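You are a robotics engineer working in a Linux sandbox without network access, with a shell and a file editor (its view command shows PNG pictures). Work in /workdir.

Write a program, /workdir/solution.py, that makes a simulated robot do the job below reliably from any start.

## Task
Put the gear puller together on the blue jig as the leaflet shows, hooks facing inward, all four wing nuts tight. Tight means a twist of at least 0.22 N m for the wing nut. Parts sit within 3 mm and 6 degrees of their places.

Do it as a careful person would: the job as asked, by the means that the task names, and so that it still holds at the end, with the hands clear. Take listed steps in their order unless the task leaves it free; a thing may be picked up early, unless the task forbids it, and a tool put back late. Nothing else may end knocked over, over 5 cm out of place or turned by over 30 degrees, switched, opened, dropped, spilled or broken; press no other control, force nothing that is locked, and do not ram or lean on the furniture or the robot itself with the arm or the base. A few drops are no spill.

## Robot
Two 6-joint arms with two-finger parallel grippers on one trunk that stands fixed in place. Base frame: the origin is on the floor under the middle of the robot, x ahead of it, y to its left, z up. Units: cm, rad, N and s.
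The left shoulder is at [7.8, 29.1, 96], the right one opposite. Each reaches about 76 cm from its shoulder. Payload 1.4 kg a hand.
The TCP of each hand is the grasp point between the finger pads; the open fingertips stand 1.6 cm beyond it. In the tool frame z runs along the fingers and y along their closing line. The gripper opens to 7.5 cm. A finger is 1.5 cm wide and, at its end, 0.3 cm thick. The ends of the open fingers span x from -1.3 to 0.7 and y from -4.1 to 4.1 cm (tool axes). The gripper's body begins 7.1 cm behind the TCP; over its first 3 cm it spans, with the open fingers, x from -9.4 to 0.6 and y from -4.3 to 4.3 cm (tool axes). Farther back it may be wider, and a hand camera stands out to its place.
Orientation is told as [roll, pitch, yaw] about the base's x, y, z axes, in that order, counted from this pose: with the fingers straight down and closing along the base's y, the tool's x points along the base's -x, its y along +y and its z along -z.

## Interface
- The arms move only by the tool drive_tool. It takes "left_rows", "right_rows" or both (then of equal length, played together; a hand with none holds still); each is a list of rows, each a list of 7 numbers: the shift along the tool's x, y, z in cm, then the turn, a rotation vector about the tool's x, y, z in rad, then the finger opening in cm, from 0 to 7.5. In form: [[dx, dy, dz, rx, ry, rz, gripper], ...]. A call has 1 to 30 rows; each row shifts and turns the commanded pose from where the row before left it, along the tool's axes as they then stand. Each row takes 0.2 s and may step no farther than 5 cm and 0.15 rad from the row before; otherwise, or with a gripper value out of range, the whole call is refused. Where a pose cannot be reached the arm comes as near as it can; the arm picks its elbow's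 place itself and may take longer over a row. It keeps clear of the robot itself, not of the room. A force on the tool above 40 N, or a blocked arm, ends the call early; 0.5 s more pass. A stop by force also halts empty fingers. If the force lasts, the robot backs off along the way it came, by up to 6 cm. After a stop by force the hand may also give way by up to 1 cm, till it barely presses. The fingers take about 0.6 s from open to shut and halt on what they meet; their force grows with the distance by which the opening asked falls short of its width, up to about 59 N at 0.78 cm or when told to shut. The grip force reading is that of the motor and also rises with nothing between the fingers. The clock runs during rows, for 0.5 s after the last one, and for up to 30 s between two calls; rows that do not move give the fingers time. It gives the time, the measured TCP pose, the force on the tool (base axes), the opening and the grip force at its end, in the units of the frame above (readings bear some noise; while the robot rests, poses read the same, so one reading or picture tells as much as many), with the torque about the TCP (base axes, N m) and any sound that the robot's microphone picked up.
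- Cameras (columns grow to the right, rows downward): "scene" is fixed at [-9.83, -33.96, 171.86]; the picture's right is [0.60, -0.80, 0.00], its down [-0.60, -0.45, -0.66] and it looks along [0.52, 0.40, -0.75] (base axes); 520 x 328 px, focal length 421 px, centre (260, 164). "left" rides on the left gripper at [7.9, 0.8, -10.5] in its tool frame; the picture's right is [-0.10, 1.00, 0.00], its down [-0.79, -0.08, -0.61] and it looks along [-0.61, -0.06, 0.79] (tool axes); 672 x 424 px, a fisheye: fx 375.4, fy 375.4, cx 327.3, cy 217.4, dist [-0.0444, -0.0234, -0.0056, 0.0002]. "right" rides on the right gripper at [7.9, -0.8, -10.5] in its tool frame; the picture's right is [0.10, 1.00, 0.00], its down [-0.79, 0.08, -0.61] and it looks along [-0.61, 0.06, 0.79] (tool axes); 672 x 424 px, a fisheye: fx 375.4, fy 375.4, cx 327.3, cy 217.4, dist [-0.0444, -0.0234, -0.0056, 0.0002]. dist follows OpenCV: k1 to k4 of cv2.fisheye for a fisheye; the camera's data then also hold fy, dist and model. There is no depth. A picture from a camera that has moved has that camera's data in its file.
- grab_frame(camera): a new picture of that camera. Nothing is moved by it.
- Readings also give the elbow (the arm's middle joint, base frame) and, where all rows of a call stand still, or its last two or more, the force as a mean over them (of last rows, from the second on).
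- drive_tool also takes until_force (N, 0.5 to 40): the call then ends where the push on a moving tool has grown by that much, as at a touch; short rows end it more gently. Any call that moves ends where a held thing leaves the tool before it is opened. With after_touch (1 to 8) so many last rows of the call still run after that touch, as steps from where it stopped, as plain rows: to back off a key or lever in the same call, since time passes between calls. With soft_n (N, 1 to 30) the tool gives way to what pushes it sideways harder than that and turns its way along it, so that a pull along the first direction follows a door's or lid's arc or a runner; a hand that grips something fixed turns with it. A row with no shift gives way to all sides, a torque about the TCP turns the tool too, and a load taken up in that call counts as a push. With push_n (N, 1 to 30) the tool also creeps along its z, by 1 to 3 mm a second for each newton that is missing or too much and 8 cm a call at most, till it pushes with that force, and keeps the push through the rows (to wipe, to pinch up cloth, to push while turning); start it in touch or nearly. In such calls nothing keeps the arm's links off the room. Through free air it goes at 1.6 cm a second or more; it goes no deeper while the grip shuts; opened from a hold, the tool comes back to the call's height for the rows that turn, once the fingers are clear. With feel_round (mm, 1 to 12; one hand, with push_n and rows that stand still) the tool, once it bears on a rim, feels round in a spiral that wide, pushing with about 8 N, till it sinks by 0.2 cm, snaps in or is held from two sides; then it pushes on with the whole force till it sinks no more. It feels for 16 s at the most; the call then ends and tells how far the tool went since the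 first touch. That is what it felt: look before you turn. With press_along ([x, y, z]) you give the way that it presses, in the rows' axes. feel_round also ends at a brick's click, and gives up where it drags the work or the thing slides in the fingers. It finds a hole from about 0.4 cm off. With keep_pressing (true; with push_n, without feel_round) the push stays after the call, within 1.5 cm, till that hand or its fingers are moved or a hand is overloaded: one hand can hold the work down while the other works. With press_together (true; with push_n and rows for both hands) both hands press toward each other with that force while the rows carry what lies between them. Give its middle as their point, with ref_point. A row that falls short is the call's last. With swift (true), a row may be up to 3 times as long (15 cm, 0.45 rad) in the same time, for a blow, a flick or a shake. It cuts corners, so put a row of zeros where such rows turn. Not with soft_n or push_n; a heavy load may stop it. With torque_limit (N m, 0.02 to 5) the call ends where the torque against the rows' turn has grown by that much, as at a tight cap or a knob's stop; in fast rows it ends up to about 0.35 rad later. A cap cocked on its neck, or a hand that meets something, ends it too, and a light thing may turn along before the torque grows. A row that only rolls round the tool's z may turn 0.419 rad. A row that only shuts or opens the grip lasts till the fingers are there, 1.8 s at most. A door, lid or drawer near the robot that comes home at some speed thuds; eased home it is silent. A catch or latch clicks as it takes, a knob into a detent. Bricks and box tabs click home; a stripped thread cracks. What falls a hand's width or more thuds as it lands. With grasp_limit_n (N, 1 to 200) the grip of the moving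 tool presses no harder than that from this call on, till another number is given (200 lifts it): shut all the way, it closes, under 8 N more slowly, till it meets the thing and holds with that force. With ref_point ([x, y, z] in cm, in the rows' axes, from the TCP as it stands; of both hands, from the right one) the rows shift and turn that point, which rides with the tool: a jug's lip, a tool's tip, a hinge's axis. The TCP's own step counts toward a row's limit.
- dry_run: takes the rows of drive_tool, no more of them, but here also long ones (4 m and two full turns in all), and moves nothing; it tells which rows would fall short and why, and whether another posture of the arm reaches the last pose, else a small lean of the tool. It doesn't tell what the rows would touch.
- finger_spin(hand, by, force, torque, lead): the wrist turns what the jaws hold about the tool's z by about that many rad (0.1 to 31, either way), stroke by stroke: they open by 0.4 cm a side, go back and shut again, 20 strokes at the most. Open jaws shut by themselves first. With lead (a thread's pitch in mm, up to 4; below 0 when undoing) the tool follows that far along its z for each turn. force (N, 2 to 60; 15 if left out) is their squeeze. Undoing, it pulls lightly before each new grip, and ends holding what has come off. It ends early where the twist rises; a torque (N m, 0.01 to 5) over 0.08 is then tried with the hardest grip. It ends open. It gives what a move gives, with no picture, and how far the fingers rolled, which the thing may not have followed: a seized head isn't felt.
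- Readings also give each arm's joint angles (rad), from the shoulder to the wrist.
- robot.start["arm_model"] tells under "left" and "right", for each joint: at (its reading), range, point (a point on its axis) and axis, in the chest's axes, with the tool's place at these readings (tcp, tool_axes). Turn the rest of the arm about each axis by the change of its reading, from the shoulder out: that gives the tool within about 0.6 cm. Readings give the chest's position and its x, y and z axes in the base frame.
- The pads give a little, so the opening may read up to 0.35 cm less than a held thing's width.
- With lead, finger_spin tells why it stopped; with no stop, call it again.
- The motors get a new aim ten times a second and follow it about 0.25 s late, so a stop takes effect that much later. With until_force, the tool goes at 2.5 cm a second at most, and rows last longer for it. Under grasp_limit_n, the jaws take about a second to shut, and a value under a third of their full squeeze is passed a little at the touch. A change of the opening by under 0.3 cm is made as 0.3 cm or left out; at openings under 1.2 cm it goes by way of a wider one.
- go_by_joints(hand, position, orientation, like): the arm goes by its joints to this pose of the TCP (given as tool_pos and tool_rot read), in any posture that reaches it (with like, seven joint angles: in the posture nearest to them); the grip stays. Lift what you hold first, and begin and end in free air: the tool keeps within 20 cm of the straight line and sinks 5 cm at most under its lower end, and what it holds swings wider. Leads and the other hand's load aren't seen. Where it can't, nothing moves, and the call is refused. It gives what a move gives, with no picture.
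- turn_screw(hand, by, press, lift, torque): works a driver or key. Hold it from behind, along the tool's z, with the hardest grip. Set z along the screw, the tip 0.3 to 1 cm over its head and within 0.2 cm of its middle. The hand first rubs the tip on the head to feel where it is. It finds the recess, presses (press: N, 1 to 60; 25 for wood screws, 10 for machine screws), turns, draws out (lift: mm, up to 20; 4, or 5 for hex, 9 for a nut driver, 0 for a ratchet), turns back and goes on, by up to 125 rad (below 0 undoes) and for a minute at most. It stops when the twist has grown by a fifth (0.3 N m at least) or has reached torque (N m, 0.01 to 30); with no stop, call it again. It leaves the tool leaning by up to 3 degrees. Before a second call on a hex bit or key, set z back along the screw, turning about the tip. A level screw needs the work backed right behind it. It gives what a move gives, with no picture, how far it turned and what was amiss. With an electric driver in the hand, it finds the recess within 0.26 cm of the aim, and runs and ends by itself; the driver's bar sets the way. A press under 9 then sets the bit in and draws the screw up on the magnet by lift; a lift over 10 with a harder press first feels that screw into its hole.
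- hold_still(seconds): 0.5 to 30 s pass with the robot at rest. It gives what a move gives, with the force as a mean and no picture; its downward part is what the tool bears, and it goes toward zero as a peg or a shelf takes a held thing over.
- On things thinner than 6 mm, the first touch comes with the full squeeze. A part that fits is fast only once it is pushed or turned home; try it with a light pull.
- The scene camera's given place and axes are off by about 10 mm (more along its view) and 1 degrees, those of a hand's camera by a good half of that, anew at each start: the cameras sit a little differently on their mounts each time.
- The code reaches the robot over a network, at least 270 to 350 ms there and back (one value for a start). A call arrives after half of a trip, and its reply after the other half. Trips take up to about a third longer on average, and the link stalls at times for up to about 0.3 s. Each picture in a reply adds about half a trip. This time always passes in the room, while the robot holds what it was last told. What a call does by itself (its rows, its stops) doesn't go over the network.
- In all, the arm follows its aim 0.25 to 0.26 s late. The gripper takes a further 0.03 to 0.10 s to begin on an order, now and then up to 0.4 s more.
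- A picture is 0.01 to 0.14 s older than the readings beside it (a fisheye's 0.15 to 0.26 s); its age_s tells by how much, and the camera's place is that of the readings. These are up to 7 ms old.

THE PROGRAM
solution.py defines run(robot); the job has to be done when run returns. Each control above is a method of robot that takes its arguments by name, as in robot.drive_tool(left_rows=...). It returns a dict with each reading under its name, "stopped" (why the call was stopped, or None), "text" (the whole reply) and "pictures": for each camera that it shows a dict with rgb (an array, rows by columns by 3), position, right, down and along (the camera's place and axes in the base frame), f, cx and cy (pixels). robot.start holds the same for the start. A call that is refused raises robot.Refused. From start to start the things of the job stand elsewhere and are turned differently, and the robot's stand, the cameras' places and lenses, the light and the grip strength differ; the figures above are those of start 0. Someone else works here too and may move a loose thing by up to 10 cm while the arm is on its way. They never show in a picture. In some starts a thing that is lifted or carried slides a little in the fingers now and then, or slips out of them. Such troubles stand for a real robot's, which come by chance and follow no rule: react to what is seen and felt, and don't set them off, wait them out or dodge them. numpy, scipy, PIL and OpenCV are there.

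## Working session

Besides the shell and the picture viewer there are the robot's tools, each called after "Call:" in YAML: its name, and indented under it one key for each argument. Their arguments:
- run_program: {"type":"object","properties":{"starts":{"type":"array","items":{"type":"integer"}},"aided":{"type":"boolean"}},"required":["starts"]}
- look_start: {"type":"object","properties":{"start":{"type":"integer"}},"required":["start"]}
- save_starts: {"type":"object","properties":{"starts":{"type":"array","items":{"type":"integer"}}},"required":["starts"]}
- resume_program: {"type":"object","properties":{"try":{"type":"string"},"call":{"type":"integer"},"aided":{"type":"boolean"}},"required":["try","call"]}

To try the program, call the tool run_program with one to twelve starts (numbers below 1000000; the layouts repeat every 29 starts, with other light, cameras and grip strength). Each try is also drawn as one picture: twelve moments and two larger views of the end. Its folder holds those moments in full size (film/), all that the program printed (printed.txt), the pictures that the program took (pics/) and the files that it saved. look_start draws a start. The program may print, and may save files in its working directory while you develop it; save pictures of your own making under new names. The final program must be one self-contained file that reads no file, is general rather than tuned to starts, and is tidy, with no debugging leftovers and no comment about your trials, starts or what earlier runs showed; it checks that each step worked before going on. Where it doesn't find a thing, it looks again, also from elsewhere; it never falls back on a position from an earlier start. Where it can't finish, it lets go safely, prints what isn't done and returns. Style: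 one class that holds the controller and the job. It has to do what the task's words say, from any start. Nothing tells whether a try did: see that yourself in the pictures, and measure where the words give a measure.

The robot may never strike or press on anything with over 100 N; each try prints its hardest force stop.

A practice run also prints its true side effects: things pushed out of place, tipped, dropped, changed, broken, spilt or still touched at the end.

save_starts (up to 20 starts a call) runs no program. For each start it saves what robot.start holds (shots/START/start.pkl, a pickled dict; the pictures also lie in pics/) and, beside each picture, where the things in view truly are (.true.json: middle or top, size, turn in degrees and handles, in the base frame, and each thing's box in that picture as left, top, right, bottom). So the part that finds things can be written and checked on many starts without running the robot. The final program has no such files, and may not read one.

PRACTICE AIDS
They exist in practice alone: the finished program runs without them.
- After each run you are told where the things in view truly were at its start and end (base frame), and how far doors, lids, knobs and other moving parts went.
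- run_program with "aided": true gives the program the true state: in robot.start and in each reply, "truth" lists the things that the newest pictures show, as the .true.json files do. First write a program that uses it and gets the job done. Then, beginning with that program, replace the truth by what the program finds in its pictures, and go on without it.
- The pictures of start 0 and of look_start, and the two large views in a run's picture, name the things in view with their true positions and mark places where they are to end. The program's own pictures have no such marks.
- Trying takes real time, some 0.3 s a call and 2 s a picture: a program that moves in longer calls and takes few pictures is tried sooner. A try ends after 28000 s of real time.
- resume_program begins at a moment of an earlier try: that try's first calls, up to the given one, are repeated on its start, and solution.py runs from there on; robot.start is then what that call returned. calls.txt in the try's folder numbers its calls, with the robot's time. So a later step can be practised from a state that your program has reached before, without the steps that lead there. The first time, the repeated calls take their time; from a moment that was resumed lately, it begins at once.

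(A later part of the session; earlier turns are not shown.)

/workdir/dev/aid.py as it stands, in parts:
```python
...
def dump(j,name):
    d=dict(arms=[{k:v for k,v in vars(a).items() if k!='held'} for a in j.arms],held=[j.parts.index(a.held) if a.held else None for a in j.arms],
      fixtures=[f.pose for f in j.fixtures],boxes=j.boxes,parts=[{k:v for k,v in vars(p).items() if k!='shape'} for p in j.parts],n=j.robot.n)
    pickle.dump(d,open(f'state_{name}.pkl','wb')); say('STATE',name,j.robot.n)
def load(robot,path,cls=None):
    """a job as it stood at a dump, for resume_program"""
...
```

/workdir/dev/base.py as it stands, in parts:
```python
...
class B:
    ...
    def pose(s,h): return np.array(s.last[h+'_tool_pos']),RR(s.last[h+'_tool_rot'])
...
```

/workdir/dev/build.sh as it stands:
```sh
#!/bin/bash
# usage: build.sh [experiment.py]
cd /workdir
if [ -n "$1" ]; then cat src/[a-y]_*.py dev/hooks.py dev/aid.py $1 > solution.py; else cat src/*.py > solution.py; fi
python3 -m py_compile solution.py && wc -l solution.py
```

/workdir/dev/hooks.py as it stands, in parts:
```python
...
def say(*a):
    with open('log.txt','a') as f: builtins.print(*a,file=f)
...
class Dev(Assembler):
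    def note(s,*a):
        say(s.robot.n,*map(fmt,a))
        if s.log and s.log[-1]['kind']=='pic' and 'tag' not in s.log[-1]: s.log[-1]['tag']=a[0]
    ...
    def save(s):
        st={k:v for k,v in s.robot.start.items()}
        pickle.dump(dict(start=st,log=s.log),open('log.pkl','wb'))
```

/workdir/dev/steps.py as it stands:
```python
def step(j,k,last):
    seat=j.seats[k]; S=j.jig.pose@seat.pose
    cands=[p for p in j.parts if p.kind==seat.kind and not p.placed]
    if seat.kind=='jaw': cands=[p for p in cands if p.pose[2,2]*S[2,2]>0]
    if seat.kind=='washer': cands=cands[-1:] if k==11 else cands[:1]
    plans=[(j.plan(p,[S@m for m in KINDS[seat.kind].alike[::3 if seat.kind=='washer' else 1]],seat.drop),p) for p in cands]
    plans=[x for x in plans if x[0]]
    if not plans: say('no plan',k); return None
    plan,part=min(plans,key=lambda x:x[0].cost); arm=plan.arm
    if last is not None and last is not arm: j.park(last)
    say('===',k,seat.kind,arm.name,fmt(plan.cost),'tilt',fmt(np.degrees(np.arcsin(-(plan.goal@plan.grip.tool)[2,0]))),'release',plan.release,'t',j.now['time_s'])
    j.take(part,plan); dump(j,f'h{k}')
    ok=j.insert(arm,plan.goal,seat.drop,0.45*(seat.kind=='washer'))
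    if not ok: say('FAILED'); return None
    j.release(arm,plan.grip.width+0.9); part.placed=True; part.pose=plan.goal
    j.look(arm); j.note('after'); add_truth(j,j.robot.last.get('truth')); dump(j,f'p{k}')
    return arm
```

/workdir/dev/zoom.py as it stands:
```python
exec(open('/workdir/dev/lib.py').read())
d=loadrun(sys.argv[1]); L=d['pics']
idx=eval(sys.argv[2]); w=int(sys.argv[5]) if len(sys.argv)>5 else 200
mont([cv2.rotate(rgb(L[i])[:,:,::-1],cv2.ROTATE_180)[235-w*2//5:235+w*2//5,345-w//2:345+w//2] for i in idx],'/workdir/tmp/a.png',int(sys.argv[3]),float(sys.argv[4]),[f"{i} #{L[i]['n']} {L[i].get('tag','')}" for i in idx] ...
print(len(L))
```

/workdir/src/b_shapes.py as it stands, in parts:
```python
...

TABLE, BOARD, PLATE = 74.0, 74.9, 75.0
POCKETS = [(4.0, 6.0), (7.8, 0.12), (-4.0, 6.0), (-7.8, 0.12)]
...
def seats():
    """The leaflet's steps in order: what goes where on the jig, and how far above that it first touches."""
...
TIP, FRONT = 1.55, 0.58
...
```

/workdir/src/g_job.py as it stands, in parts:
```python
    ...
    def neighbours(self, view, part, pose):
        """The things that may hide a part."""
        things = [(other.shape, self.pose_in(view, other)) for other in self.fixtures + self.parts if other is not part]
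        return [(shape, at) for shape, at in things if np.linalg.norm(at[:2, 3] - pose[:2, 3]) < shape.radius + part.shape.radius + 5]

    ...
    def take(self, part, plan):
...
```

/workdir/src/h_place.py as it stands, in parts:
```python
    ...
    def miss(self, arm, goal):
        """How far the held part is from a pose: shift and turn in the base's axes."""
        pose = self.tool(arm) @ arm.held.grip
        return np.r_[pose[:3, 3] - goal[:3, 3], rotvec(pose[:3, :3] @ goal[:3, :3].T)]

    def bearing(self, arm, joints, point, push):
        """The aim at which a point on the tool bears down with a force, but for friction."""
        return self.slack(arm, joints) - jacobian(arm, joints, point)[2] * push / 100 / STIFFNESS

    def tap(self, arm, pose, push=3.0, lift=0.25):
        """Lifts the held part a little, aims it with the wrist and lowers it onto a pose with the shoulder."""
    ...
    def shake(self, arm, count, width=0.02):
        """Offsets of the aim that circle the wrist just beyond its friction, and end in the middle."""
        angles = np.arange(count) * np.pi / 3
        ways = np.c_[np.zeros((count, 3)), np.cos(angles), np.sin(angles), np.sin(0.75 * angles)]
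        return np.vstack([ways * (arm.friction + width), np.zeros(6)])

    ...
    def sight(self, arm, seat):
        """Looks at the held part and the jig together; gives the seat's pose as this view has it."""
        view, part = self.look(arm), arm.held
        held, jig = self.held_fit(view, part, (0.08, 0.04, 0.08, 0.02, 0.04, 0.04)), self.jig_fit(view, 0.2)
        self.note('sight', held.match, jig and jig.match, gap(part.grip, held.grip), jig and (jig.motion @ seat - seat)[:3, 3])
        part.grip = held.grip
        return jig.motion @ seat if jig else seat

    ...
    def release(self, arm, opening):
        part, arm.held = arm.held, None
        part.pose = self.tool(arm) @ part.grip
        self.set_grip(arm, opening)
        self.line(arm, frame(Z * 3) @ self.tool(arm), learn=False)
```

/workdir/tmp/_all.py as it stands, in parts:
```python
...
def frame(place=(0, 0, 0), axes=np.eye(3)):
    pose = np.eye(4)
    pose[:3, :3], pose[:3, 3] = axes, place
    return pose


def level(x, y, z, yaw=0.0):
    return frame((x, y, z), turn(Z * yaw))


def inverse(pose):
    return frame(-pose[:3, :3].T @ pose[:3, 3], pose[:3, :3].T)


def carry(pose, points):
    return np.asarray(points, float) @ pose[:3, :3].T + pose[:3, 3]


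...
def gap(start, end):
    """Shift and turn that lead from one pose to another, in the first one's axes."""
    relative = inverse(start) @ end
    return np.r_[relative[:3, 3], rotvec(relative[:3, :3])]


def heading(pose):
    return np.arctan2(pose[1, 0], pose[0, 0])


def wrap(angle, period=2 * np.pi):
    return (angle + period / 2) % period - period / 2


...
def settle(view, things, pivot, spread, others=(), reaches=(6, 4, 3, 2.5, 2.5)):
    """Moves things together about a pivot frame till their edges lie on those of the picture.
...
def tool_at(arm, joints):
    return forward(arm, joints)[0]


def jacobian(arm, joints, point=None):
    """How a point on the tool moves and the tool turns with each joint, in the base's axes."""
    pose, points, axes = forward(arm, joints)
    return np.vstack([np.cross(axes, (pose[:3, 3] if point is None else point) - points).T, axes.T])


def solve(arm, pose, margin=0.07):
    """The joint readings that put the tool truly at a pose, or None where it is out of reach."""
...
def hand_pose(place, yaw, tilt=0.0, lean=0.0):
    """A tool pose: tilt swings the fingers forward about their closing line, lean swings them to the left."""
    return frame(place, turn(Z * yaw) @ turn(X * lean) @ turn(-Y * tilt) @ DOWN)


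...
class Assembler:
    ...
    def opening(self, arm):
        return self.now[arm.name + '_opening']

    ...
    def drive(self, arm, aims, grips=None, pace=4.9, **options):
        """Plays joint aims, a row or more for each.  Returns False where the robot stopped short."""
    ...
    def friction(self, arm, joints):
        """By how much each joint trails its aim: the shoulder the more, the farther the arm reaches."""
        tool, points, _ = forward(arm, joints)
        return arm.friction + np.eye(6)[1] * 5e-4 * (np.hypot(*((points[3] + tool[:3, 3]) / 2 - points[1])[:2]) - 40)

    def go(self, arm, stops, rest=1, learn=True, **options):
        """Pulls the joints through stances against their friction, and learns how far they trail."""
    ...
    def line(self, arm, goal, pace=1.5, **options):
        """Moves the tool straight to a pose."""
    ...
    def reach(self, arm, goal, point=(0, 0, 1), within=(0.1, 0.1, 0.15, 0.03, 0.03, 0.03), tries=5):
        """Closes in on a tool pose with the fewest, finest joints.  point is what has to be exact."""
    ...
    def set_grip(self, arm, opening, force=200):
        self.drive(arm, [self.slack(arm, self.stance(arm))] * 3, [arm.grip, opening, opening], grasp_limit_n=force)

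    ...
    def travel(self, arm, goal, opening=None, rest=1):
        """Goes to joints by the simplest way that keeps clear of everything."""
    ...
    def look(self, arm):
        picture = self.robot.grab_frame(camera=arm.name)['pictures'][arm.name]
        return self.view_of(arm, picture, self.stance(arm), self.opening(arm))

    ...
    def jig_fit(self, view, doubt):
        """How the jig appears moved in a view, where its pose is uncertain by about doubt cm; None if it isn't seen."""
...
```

```bash
cd /workdir; cat > src/i_nut.py <<'E'

    # ------------------------------------------------------------ screwing

    def twist(self, arm, angle, push=4.0, step=0.12, **options):
        """Turns the held nut clockwise about the upright through its middle, bearing down on it."""
        tool, stance = self.tool(arm), self.stance(arm)
        middle, count = (tool @ arm.held.grip)[:3, 3], int(abs(angle) / step) + 1
        stops = [solve(arm, level(*middle - Z * PITCH * part / (2 * np.pi), -part) @ frame(-middle) @ tool, 0.01)
                 for part in angle * np.arange(1, count + 1) / count]
        stops = [stop for stop in stops if stop is not None]
        ways = np.clip(np.diff(stops, axis=0, prepend=[stance]) / 0.003, -1, 1)
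        ways[:, 1] = np.maximum(ways[:, 1], 0) + 0.3 * np.minimum(ways[:, 1], 0)
        aims = [self.bearing(arm, stop, middle, push) + self.friction(arm, stop) * way for stop, way in zip(stops, ways)]
        return self.drive(arm, aims + aims[-1:], **options)
E
sed -i 's/^TABLE, BOARD, PLATE = 74.0, 74.9, 75.0/&\nPITCH = 0.15/' src/b_shapes.py
cat dev/steps.py - > dev/e8.py <<'E'
def run(robot):
    j=load(robot,'/workdir/runs/018_start22/state_p14.pkl'); arm=j.arms[1]
    try:
        seat=j.seats[18]; S=j.jig.pose@seat.pose; part=[p for p in j.parts if p.kind=='nut'][1]
        radial=np.arctan2(*(S[:3,3]-arm.foot)[1::-1])
        plan=j.plan(part,[frame(S[:3,3])@level(0,0,0,radial+1.6+k*np.pi) for k in range(2)],seat.drop,arms=[arm])
        say(plan.cost,plan.grip.width,plan.grip.tool,solve(arm,plan.goal@plan.grip.tool))
        j.take(part,plan); drop=seat.drop
        j.travel(arm,solve(arm,frame(Z*(drop+3))@plan.goal@inverse(part.grip),0.02))
        j.line(arm,frame(Z*(drop+0.8))@plan.goal@inverse(part.grip))
        goal=j.sight(arm,plan.goal)
        j.reach(arm,frame(Z*(drop+0.35))@goal@inverse(part.grip),part.grip[:3,3],(0.1,0.1,0.2,0.015,0.015,0.02),3)
        def tell(tag): j.note(tag,j.miss(arm,goal),j.opening(arm),j.now['right_ft_force'],j.now['right_moment'])
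        tell('aimed'); dump(j,'n0')
        j.tap(arm,frame(Z*drop)@goal); tell('tap')
        j.drive(arm,arm.aim+j.shake(arm,9)); tell('shaken')
        j.look(arm); j.note('on')
        for k in range(6):
            j.twist(arm,0.5); tell('twist')
        j.look(arm); j.note('turned'); dump(j,'n1')
        q=j.stance(arm); p=(j.tool(arm)@part.grip)[:3,3]
        j.drive(arm,[j.bearing(arm,q,p,-4)-j.friction(arm,q)*np.eye(6)[1]]*3); tell('pulled')
        j.look(arm); j.note('pulled')
        j.drive(arm,[j.bearing(arm,q,p,2)+j.friction(arm,q)*np.eye(6)[1]]*3); tell('back')
        j.release(arm,2.8); j.look(arm); j.note('after'); say([t for t in j.robot.last['truth'] if t['name'] in('wing nut','link bolt')]); dump(j,'n2')
    except Exception: say(traceback.format_exc())
    finally: j.save()
E
dev/build.sh dev/e8.py
```

```text
1190 solution.py
```

Call:
resume_program:
  try: "018_start22"
  call: 370
  aided: true

```text
start 22: the program ran to its end; ended at 740 s after 18 calls; force stops 0; side effects: pu nut1 is still touched; picture: runs/019_start22/film.png
truly, at the start (base frame, cm): puller yoke middle [54.0, 40.2, 76.6], turned 84.0 degrees; puller jaw middle [28.5, 31.0, 75.5], turned 177.0 degrees; puller jaw middle [51.4, 6.0, 75.6], turned 75.0 degrees; link bolt middle [54.3, -2.1, 76.0], turned 137.0 degrees; puller link middle [48.4, -28.3, 75.9], turned 0.0 degrees; brass washer middle [32.8, -28.3, 75.8], turned -90.0 degrees; link bolt middle [45.3, -22.7, 76.0], turned -176.0 degrees; puller link middle [48.4, -34.1, 75.9], turned 0.0 degrees; brass washer middle [32.8, -34.1, 75.8], turned -90.0 degrees; link bolt middle [25.3, -21.8, 76.0], turned 66.0 degrees; puller link middle [48.4, -39.9, 75.9], turned 0.0 degrees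; brass washer middle [32.8, -39.9, 75.8], turned -90.0 degrees; link bolt middle [29.2, -51.9, 76.0], turned 13.0 degrees; puller link middle [48.4, -45.7, 75.9], turned 0.0 degrees; brass washer middle [32.8, -45.7, 75.8], turned -90.0 degrees; wing nut middle [22.2, -44.9, 75.1], turned 51.0 degrees
truly, at the end (base frame, cm): puller yoke middle [42.0, -2.0, 77.4], turned 0.0 degrees; puller jaw middle [34.9, -9.7, 77.4], turned -179.0 degrees; puller jaw middle [49.2, -9.7, 77.4], turned -1.0 degrees; link bolt middle [34.2, -4.9, 77.6], turned 179.0 degrees; puller link middle [47.9, -2.0, 76.5], turned -57.0 degrees; brass washer middle [49.8, -4.9, 78.6], turned 124.0 degrees; link bolt middle [49.8, -4.9, 77.6], turned -180.0 degrees; puller link middle [36.1, -2.0, 76.5], turned 57.0 degrees; brass washer middle [38.0, 1.0, 78.6], turned 39.0 degrees; link bolt middle [38.0, 1.0, 77.6], turned 60.0 degrees; puller link middle [48.0, -1.9, 78.2], turned -56.0 degrees; brass washer middle [34.2, -4.9, 78.6], turned 34.0 degrees; link bolt middle [46.0, 1.0, 77.6], turned 120.0 degrees; puller link middle [36.1, -2.0, 78.2], turned 57.0 degrees; brass washer middle [46.1, 1.0, 78.6], turned 141.0 degrees; wing nut middle [22.2, -44.9, 75.1], turned 51.0 degrees
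```

```bash
cd /workdir; cat runs/019_start22/log.txt | cut -c1-1500 | head -70;  python3 dev/zoom.py 019_start22 "range(len(L))" 4 1.6 240
```

```text
0.36548831442015234 1.88 [[-1.    0.    0.09 -0.22]
 [ 0.    1.    0.    0.  ]
 [-0.09  0.   -1.    1.74]
 [ 0.    0.    0.    1.  ]] [0.68 0.57 1.8  0.73 1.67 1.44]
372 refit nut 0.80 [  2.2 -18.6  -0.2 |  0.0   0.0  -3.6]
374 reach 0.94 [  1.4  -0.2   0.0 |  0.1   0.2  -0.6]
375 shut 1.77 52.00 [  1.4   0.8   0.3 |  0.0   0.0  -0.7]
378 held 0.73 [ -0.8   0.5  -1.2 |  0.9  -0.1   0.4] 1.77
381 sight 0.67 0.86 [ -0.1   0.1   0.0 | -0.5   0.4   1.3] [ -0.0  -0.7   0.1]
384 aimed [  0.5  -0.0  11.6 | -0.1   0.9   0.3] 1.77 [-0.6, -0.1, -1.4] [0.0, -0.02, -0.07]
STATE n0 384
385 tap [  1.6  -0.2   8.1 | -0.2   0.9   0.0] 1.77 [-1.5, -0.4, 3.6] [0.02, -0.05, 0.01]
386 shaken [  1.6  -0.5   8.1 | -0.2   0.9   0.2] 1.77 [-1.3, -1.7, 3.8] [0.02, -0.03, 0.02]
387 on
388 twist [  1.3  -1.8   7.9 | -0.4   1.2 -28.0] 1.77 [3.3, 2.2, 4.6] [-0.03, -0.13, 0.07]
Traceback (most recent call last):
  File "solution.py", line 1182, in run
    j.twist(arm,0.5); tell('twist')
    ~~~~~~~^^^^^^^^^
  File "solution.py", line 1059, in twist
    ways = np.clip(np.diff(stops, axis=0, prepend=[stance]) / 0.003, -1, 1)
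                   ~~~~~~~^^^^^^^^^^^^^^^^^^^^^^^^^^^^^^^^^
ValueError: all the input arrays must have same number of dimensions, but the array at index 0 has 2 dimension(s) and the array at index 1 has 1 dimension(s)

4
```

View /workdir/tmp/a.png

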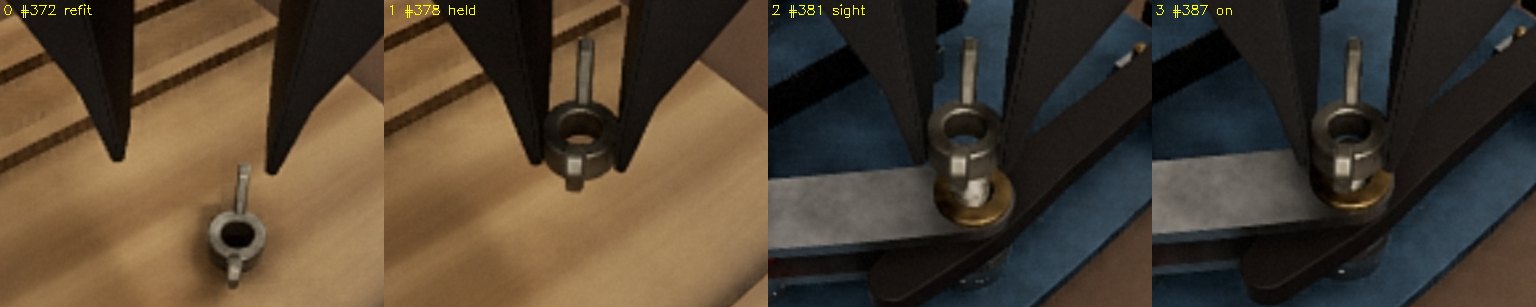

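```bash
cd /workdir; cat dev/steps.py - > dev/e8.py <<'E'
def run(robot):
    j=load(robot,'/workdir/runs/019_start22/state_n0.pkl'); arm=j.arms[1]; part=arm.held
    try:
        seat=j.seats[18]; S=j.jig.pose@seat.pose; drop=seat.drop
        S=level(*S[:3,3],heading(j.tool(arm)@part.grip)+3.0)
        j.line(arm,frame(Z*1.5)@j.tool(arm)); j.twist(arm,-3.0,0)
        j.line(arm,frame(Z*(drop+0.8))@S@inverse(part.grip))
        goal=j.sight(arm,S)
        j.reach(arm,frame(Z*(drop+0.35))@goal@inverse(part.grip),part.grip[:3,3],(0.1,0.1,0.2,0.015,0.015,0.02),3)
        def tell(tag): j.note(tag,j.miss(arm,goal),j.opening(arm),j.now['right_ft_force'],j.now['right_moment'])
        tell('aimed'); dump(j,'n0')
        j.tap(arm,frame(Z*drop)@goal); tell('tap')
        j.drive(arm,arm.aim+j.shake(arm,9)); tell('shaken')
        j.look(arm); j.note('on')
        for k in range(6):
            j.twist(arm,0.5); tell('twist')
        j.look(arm); j.note('turned'); dump(j,'n1')
        q=j.stance(arm); p=(j.tool(arm)@part.grip)[:3,3]
        j.drive(arm,[j.bearing(arm,q,p,-4)-j.friction(arm,q)*np.eye(6)[1]]*3); tell('pulled')
        j.look(arm); j.note('pulled')
        j.drive(arm,[j.bearing(arm,q,p,2)+j.friction(arm,q)*np.eye(6)[1]]*3); tell('back')
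        j.release(arm,2.8); j.look(arm); j.note('after'); say([t for t in j.robot.last['truth'] if t['name'] in('wing nut','link bolt') and t['centre'][0]<35 and t['centre'][1]>-10]); dump(j,'n2')
    except Exception: say(traceback.format_exc())
    finally: j.save()
E
dev/build.sh dev/e8.py
```

```text
1187 solution.py
```

Call:
resume_program:
  try: "019_start22"
  call: 384
  aided: true

```text
start 22: the program ran to its end; ended at 771 s after 22 calls; force stops 0; side effects: none; picture: runs/020_start22/film.png
truly, at the start (base frame, cm): puller yoke middle [54.0, 40.2, 76.6], turned 84.0 degrees; puller jaw middle [28.5, 31.0, 75.5], turned 177.0 degrees; puller jaw middle [51.4, 6.0, 75.6], turned 75.0 degrees; link bolt middle [54.3, -2.1, 76.0], turned 137.0 degrees; puller link middle [48.4, -28.3, 75.9], turned 0.0 degrees; brass washer middle [32.8, -28.3, 75.8], turned -90.0 degrees; link bolt middle [45.3, -22.7, 76.0], turned -176.0 degrees; puller link middle [48.4, -34.1, 75.9], turned 0.0 degrees; brass washer middle [32.8, -34.1, 75.8], turned -90.0 degrees; link bolt middle [25.3, -21.8, 76.0], turned 66.0 degrees; puller link middle [48.4, -39.9, 75.9], turned 0.0 degrees; brass washer middle [32.8, -39.9, 75.8], turned -90.0 degrees; link bolt middle [29.2, -51.9, 76.0], turned 13.0 degrees; puller link middle [48.4, -45.7, 75.9], turned 0.0 degrees; brass washer middle [32.8, -45.7, 75.8], turned -90.0 degrees; wing nut middle [22.2, -44.9, 75.1], turned 51.0 degrees
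truly, at the end (base frame, cm): puller yoke middle [42.0, -2.0, 77.4], turned 0.0 degrees; puller jaw middle [34.9, -9.7, 77.4], turned -179.0 degrees; puller jaw middle [49.2, -9.7, 77.4], turned -1.0 degrees; link bolt middle [34.2, -4.9, 77.6], turned 176.0 degrees; puller link middle [47.9, -2.0, 76.5], turned -57.0 degrees; brass washer middle [49.8, -4.9, 78.6], turned 124.0 degrees; link bolt middle [49.8, -4.9, 77.6], turned -180.0 degrees; puller link middle [36.1, -2.0, 76.5], turned 57.0 degrees; brass washer middle [38.0, 1.0, 78.6], turned 39.0 degrees; link bolt middle [38.0, 1.0, 77.6], turned 60.0 degrees; puller link middle [48.0, -1.9, 78.2], turned -56.0 degrees; brass washer middle [34.2, -4.9, 78.6], turned 34.0 degrees; link bolt middle [46.0, 1.0, 77.6], turned 120.0 degrees; puller link middle [36.1, -2.0, 78.2], turned 58.0 degrees; brass washer middle [46.1, 0.9, 78.6], turned 141.0 degrees; wing nut middle [22.2, -44.9, 75.1], turned 51.0 degrees
```

```bash
cd /workdir; cat runs/020_start22/log.txt | cut -c1-1500 | head -70;  python3 dev/zoom.py 020_start22 "range(len(L))" 5 1.3 240
```

```text
388 sight 0.71 0.77 [  0.0  -0.0   0.1 | -0.3   0.9  -1.5] [ -1.1  -0.6   0.1]
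390 aimed [  0.9   0.8  13.0 |  0.3  -0.1  -0.3] 1.77 [-0.9, -0.3, 0.5] [0.0, 0.0, 0.05]
STATE n0 390
391 tap [  0.5  -0.8   8.1 | -0.2   0.2   0.1] 1.77 [-1.0, -1.1, 4.6] [-0.06, -0.01, 0.0]
392 shaken [  0.7  -0.7   8.0 | -0.3   0.1   0.6] 1.77 [-1.4, -2.0, 6.0] [0.0, -0.02, 0.02]
393 on
394 twist [  0.5  -0.3   7.6 | -0.2   0.4 -27.3] 1.77 [-2.3, -2.4, 4.6] [-0.01, 0.1, 0.12]
395 twist [  0.7   0.0   8.0 |  0.3   0.4 -55.2] 1.77 [-2.9, -2.5, 3.8] [-0.06, 0.12, 0.11]
396 twist [  0.9   0.1   8.1 |  0.5   0.3 -83.2] 1.77 [0.8, 1.2, 1.9] [-0.06, 0.1, 0.1]
397 twist [  1.0   0.3   7.8 |  0.6   0.0 -111.2] 1.77 [2.4, 4.3, 4.1] [0.05, 0.09, 0.09]
398 twist [  1.3   0.2   7.7 |  0.5   0.2 -139.2] 1.77 [3.0, 3.2, 5.2] [0.05, 0.07, 0.07]
399 twist [  1.7  -1.0   7.4 |  0.4  -0.1 -167.4] 1.77 [2.3, 1.4, 3.7] [0.08, 0.04, 0.09]
400 turned
STATE n1 400
401 pulled [  2.5  -0.8   8.4 |  0.6   0.0 -167.8] 1.77 [1.3, 2.0, -5.4] [0.02, -0.03, -0.03]
402 pulled
403 back [  1.6   0.1   7.5 |  0.5   0.1 -167.6] 1.77 [-0.9, 0.8, 3.1] [-0.03, 0.05, 0.05]
406 after
[{'name': 'link bolt', 'centre': [34.2, -4.9, 77.6], 'size': [1.7, 2.0, 4.0], 'yaw': 176.0, 'tilt': 0, 'foot_top_z': [75.6, 79.6]}]
STATE n2 406
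5
```

View /workdir/tmp/a.png

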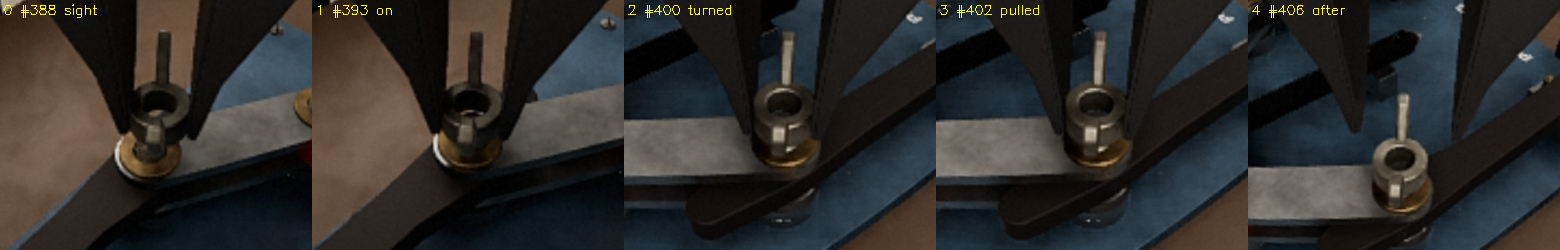

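```bash
cd /workdir; cat >> src/i_nut.py <<'E'

    def find_nut(self, view, part, seat):
        """Fits a nut on its bolt to a view: it can only be turned and stand higher or lower."""
        jig = self.jig_fit(view, 0.2)
        seat = jig.motion @ seat if jig else seat
        others, fits = self.neighbours(view, part, seat), []
        for yaw, rise in product(np.arange(12) * np.pi / 12, (0.1, 0.4, 0.7)):
            pose = seat @ level(0, 0, rise, yaw)
            fit = settle(view, [(part.shape, pose)], pose, np.array([0.05, 0.05, 0.2, 0.01, 0.01, 0.15]), others)
            fit.pose, fit.seat = fit.motion @ pose, seat
            fits.append(fit)
        return max(fits, key=lambda fit: fit.match)

    def stir(self, arm, middle, angles, radius):
        """Leads the fingertips round an upright with the wrist."""
        stance, stops, used = self.stance(arm), [], [1, 3, 4]
        joints = stance
        for angle in angles:
            goal = middle + (radius * np.cos(angle), radius * np.sin(angle), PITCH * (angle - angles[0]) / (2 * np.pi))
            for _ in range(2):
                tip = carry(tool_at(arm, joints), (0.05, 0, TIP))
                joints = joints + np.eye(6)[:, used] @ np.linalg.solve(jacobian(arm, joints, tip)[:3, used], goal - tip)
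            stops.append(joints)
        return self.go(arm, stops, learn=False)
E
cat dev/steps.py - > dev/e9.py <<'E'
def run(robot):
    j=load(robot,'/workdir/runs/020_start22/state_n2.pkl'); arm=j.arms[1]; part=[p for p in j.parts if p.kind=='nut'][1]
    try:
        seat=j.seats[18]; S=j.jig.pose@seat.pose
        radial=np.arctan2(*(S[:3,3]-arm.foot)[1::-1]); tip=frame((-0.05,0,-TIP))
        def see():
            j.travel(arm,solve(arm,hand_pose(S[:3,3]+Z*4.5,radial,0.25)@tip),4.0)
            f=j.find_nut(j.look(arm),part,S); part.pose=f.pose; j.note('nut',f.match,gap(f.seat,f.pose),[t['centre'] for t in j.robot.last['truth'] if t['name']=='wing nut' and t['centre'][2]>78]); return f
        for k,(turns,n) in enumerate(((1.25,12),(2.25,12),(2.25,12),(2.25,12))):
            f=see(); a0=heading(f.pose)+np.pi/2; c=f.pose[:3,3]+Z*1.15; r=1.7
            P=hand_pose(c+r*np.array([np.cos(a0),np.sin(a0),0]),radial,0.25)@tip
            j.line(arm,frame(Z*2)@P,grips=0.0); j.line(arm,P); j.reach(arm,P,(0,0,TIP),(0.15,0.15,0.15,0.1,0.1,0.1),2)
            j.note('at',gap(P,j.tool(arm)))
            if k==0:
                for m in range(5):
                    j.stir(arm,c,a0-np.pi/2*m-np.arange(1,4)*np.pi/6,r); t=carry(j.tool(arm),(0.05,0,TIP))-c; j.look(arm)
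                    j.note('stir',np.hypot(*t[:2]),np.degrees(wrap(np.arctan2(t[1],t[0])-a0)),t[2],j.now['right_ft_force'])
            else:
                j.stir(arm,c,a0-np.arange(1,turns*n+1)*2*np.pi/n,r); t=carry(j.tool(arm),(0.05,0,TIP))-c; j.look(arm)
                j.note('stir',np.hypot(*t[:2]),np.degrees(wrap(np.arctan2(t[1],t[0])-a0)),t[2],j.now['right_ft_force'])
            j.line(arm,frame(Z*2.5)@j.tool(arm))
        see(); dump(j,'n3')
    except Exception: say(traceback.format_exc())
    finally: j.save()
E
dev/build.sh dev/e9.py
```

```text
1211 solution.py
```

Call:
resume_program:
  try: "020_start22"
  call: 406
  aided: true

```text
start 22: the program ran to its end; ended at 845 s after 44 calls; force stops 0; side effects: none; picture: runs/021_start22/film.png
truly, at the start (base frame, cm): puller yoke middle [54.0, 40.2, 76.6], turned 84.0 degrees; puller jaw middle [28.5, 31.0, 75.5], turned 177.0 degrees; puller jaw middle [51.4, 6.0, 75.6], turned 75.0 degrees; link bolt middle [54.3, -2.1, 76.0], turned 137.0 degrees; puller link middle [48.4, -28.3, 75.9], turned 0.0 degrees; brass washer middle [32.8, -28.3, 75.8], turned -90.0 degrees; link bolt middle [45.3, -22.7, 76.0], turned -176.0 degrees; puller link middle [48.4, -34.1, 75.9], turned 0.0 degrees; brass washer middle [32.8, -34.1, 75.8], turned -90.0 degrees; link bolt middle [25.3, -21.8, 76.0], turned 66.0 degrees; puller link middle [48.4, -39.9, 75.9], turned 0.0 degrees; brass washer middle [32.8, -39.9, 75.8], turned -90.0 degrees; link bolt middle [29.2, -51.9, 76.0], turned 13.0 degrees; puller link middle [48.4, -45.7, 75.9], turned 0.0 degrees; brass washer middle [32.8, -45.7, 75.8], turned -90.0 degrees; wing nut middle [22.2, -44.9, 75.1], turned 51.0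 degrees
truly, at the end (base frame, cm): puller yoke middle [42.1, -2.0, 77.4], turned 1.0 degrees; puller jaw middle [34.9, -9.8, 77.4], turned 180.0 degrees; puller jaw middle [49.2, -9.7, 77.4], turned -1.0 degrees; link bolt middle [34.2, -4.9, 77.6], turned 178.0 degrees; puller link middle [48.0, -2.0, 76.5], turned -57.0 degrees; brass washer middle [49.9, -4.9, 78.6], turned 123.0 degrees; link bolt middle [49.8, -4.9, 77.6], turned 180.0 degrees; puller link middle [36.1, -1.9, 76.5], turned 58.0 degrees; brass washer middle [38.0, 1.0, 78.6], turned 38.0 degrees; link bolt middle [38.0, 1.0, 77.6], turned 60.0 degrees; puller link middle [48.0, -2.0, 78.2], turned -57.0 degrees; brass washer middle [34.3, -4.9, 78.6], turned 34.0 degrees; puller link middle [36.2, -1.9, 78.2], turned 57.0 degrees; wing nut middle [22.2, -44.9, 75.1], turned 51.0 degrees; wing nut middle [34.2, -4.9, 80.6], turned -96.0 degrees; wing nut middle [20.9, -39.1, 75.1], turned 80.0 degrees
```

```bash
cd /workdir; cat runs/021_start22/log.txt | cut -c1-1500 | head -70;  python3 dev/zoom.py 021_start22 "range(len(L))" 5 1.3 240
```

```text
408 nut 0.77 [ -0.0   0.2   8.8 | -0.1  -0.0 140.0] [[34.2, -4.9, 80.6]]
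412 at [  0.2  -0.2   2.0 | -0.6  -0.2   0.3]
414 stir 1.61 -52.75 -0.11 [-2.5, -2.8, 3.2]
416 stir 0.81 -73.94 -0.14 [-2.7, -0.9, 2.7]
418 stir 0.81 69.96 0.19 [0.2, 1.2, 0.5]
420 stir 1.57 1.94 0.03 [1.0, 0.7, -1.3]
422 stir 1.71 -64.51 -0.17 [-1.9, -2.2, 1.1]
425 nut 0.76 [  0.1   0.1   8.8 | -0.0  -0.2 126.9] [[34.2, -4.9, 80.6]]
429 at [ -0.2   1.1  -0.4 | -1.2  -0.5  -0.0]
431 stir 1.82 -73.05 -0.37 [-1.4, -1.5, 0.8]
434 nut 0.68 [ -0.0   0.3   8.4 | -0.2   0.0 100.6] [[34.2, -4.9, 80.6]]
438 at [  0.3   0.5   0.6 | -1.2  -0.0   0.5]
440 stir 1.65 -60.69 -0.39 [-2.1, -1.9, 2.8]
443 nut 0.68 [  0.2   0.0   8.4 | -0.1   0.2  91.3] [[34.2, -4.9, 80.6]]
445 at [  0.5  -1.4   0.1 | -0.1   0.0   0.2]
447 stir 1.62 -63.91 -0.41 [-2.2, -1.7, 2.3]
450 nut 0.70 [  0.2   0.1   8.5 | -0.3   0.2  84.0] [[34.2, -4.9, 80.6]]
STATE n3 450
13
```

View /workdir/tmp/a.png

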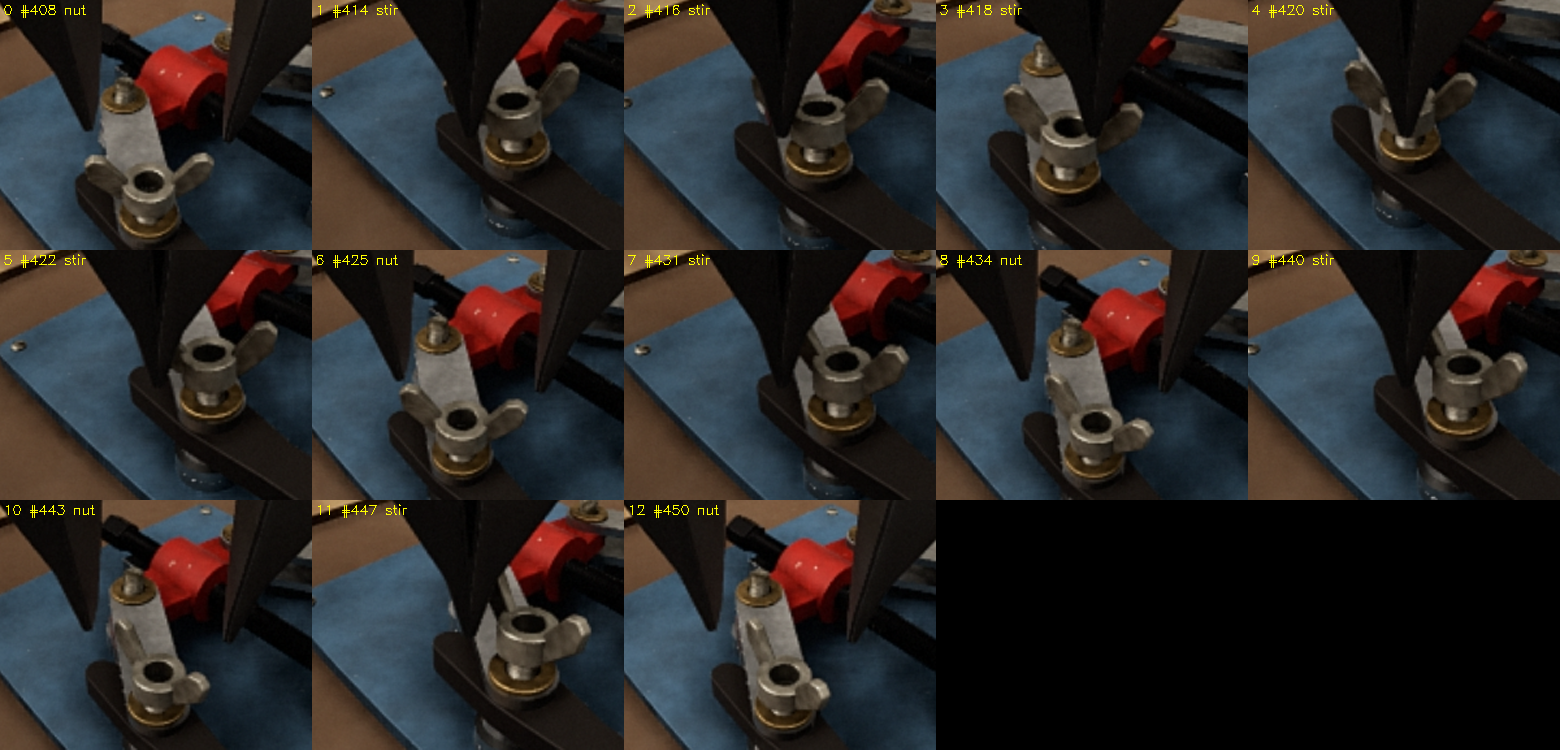

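```bash
cd /workdir; python3 - <<'E'
p='/workdir/src/i_nut.py'; s=open(p).read()
s=s[:s.index('    def stir(')].rstrip()+'\n'
open(p,'w').write(s)
E
cat dev/steps.py - > dev/e9.py <<'E'
def run(robot):
    j=load(robot,'/workdir/runs/021_start22/state_n3.pkl'); arm=j.arms[1]; part=[p for p in j.parts if p.kind=='nut'][1]
    try:
        seat=j.seats[18]; S=j.jig.pose@seat.pose
        radial=np.arctan2(*(S[:3,3]-arm.foot)[1::-1]); pad=frame((0.12,0,-1.1))
        def tell(tag): 
            j.note(tag,j.miss(arm,S),j.opening(arm),j.now['right_ft_force'],j.now['right_moment'],'lag',np.round((arm.aim-j.joints(arm))*1e3),j.now['time_s'])
        tight=False
        for k in range(22):
            if k%3==0 or part.pose[2,3]-S[2,3]<0.2:
                f=j.find_nut(j.look(arm),part,S); part.pose=f.pose; j.note('nut',f.match,gap(f.seat,f.pose),[(t['centre'],t['yaw']) for t in j.robot.last['truth'] if t['name']=='wing nut' and t['centre'][2]>78])
                rise=gap(f.seat,f.pose)[2]
            else: rise-=PITCH/2
            if rise<0.2: dump(j,f's{k}')
            start=wrap(heading(part.pose)-radial-1.0,np.pi)+1.0; tips=start<0.2 or start>1.85
            if tips: start=wrap(start+np.pi/2-1.0,np.pi)+1.0
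            P=hand_pose(part.pose[:3,3]+Z*(1.6 if tips else 0.7),radial+start,0.1)@pad
            op=5.4 if tips else 3.2
            j.go(arm,[solve(arm,frame(Z*2.3)@P)],grips=op); j.line(arm,P); j.note('at',tips,gap(P,j.tool(arm)))
            j.set_grip(arm,0,25); part.grip=inverse(j.tool(arm))@part.pose; arm.held=part; tell('shut')
            angle=np.pi if start>1.25 else start+1.5
            if rise>0.14: j.twist(arm,angle,2.0,0.14); tell('twisted')
            else:
                for m in range(int(angle/0.15)):
                    j.twist(arm,0.15,2.0,0.06); tell('  step')
                    if abs(j.now['right_moment'][2])>0.7: tight=True; break
            part.pose=j.tool(arm)@part.grip; arm.held=None
            j.set_grip(arm,op); j.line(arm,frame(Z*2.3)@j.tool(arm))
            if tight: break
        f=j.find_nut(j.look(arm),part,S); j.note('nut',f.match,gap(f.seat,f.pose)); dump(j,'n4')
    except Exception: say(traceback.format_exc())
    finally: j.save()
E
dev/build.sh dev/e9.py
```

```text
1207 solution.py
```

Call:
resume_program:
  try: "021_start22"
  call: 450
  aided: true

```text
start 22: the program ran to its end; ended at 1467 s after 295 calls; force stops 0; side effects: none; picture: runs/022_start22/film.png
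truly, at the start (base frame, cm): puller yoke middle [54.0, 40.2, 76.6], turned 84.0 degrees; puller jaw middle [28.5, 31.0, 75.5], turned 177.0 degrees; puller jaw middle [51.4, 6.0, 75.6], turned 75.0 degrees; link bolt middle [54.3, -2.1, 76.0], turned 137.0 degrees; puller link middle [48.4, -28.3, 75.9], turned 0.0 degrees; brass washer middle [32.8, -28.3, 75.8], turned -90.0 degrees; link bolt middle [45.3, -22.7, 76.0], turned -176.0 degrees; puller link middle [48.4, -34.1, 75.9], turned 0.0 degrees; brass washer middle [32.8, -34.1, 75.8], turned -90.0 degrees; link bolt middle [25.3, -21.8, 76.0], turned 66.0 degrees; puller link middle [48.4, -39.9, 75.9], turned 0.0 degrees; brass washer middle [32.8, -39.9, 75.8], turned -90.0 degrees; link bolt middle [29.2, -51.9, 76.0], turned 13.0 degrees; puller link middle [48.4, -45.7, 75.9], turned 0.0 degrees; brass washer middle [32.8, -45.7, 75.8], turned -90.0 degrees; wing nut middle [22.2, -44.9, 75.1], turned 51.0 degrees
truly, at the end (base frame, cm): puller yoke middle [42.1, -1.9, 77.4], turned 0.0 degrees; puller jaw middle [34.8, -9.8, 77.4], turned -180.0 degrees; puller jaw middle [49.2, -9.7, 77.4], turned -1.0 degrees; link bolt middle [34.2, -4.9, 77.6], turned 180.0 degrees; puller link middle [48.0, -2.0, 76.5], turned -58.0 degrees; brass washer middle [49.8, -4.9, 78.6], turned 122.0 degrees; link bolt middle [49.8, -4.9, 77.6], turned 180.0 degrees; puller link middle [36.1, -2.0, 76.5], turned 57.0 degrees; brass washer middle [38.1, 1.1, 78.6], turned 35.0 degrees; link bolt middle [38.1, 1.0, 77.6], turned 60.0 degrees; puller link middle [48.0, -1.9, 78.2], turned -58.0 degrees; brass washer middle [34.2, -4.9, 78.6], turned 33.0 degrees; link bolt middle [46.0, 1.0, 77.6], turned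 120.0 degrees; puller link middle [36.1, -2.0, 78.2], turned 57.0 degrees; brass washer middle [46.1, 1.1, 78.6], turned 143.0 degrees; wing nut middle [22.2, -44.9, 75.1], turned 51.0 degrees
```

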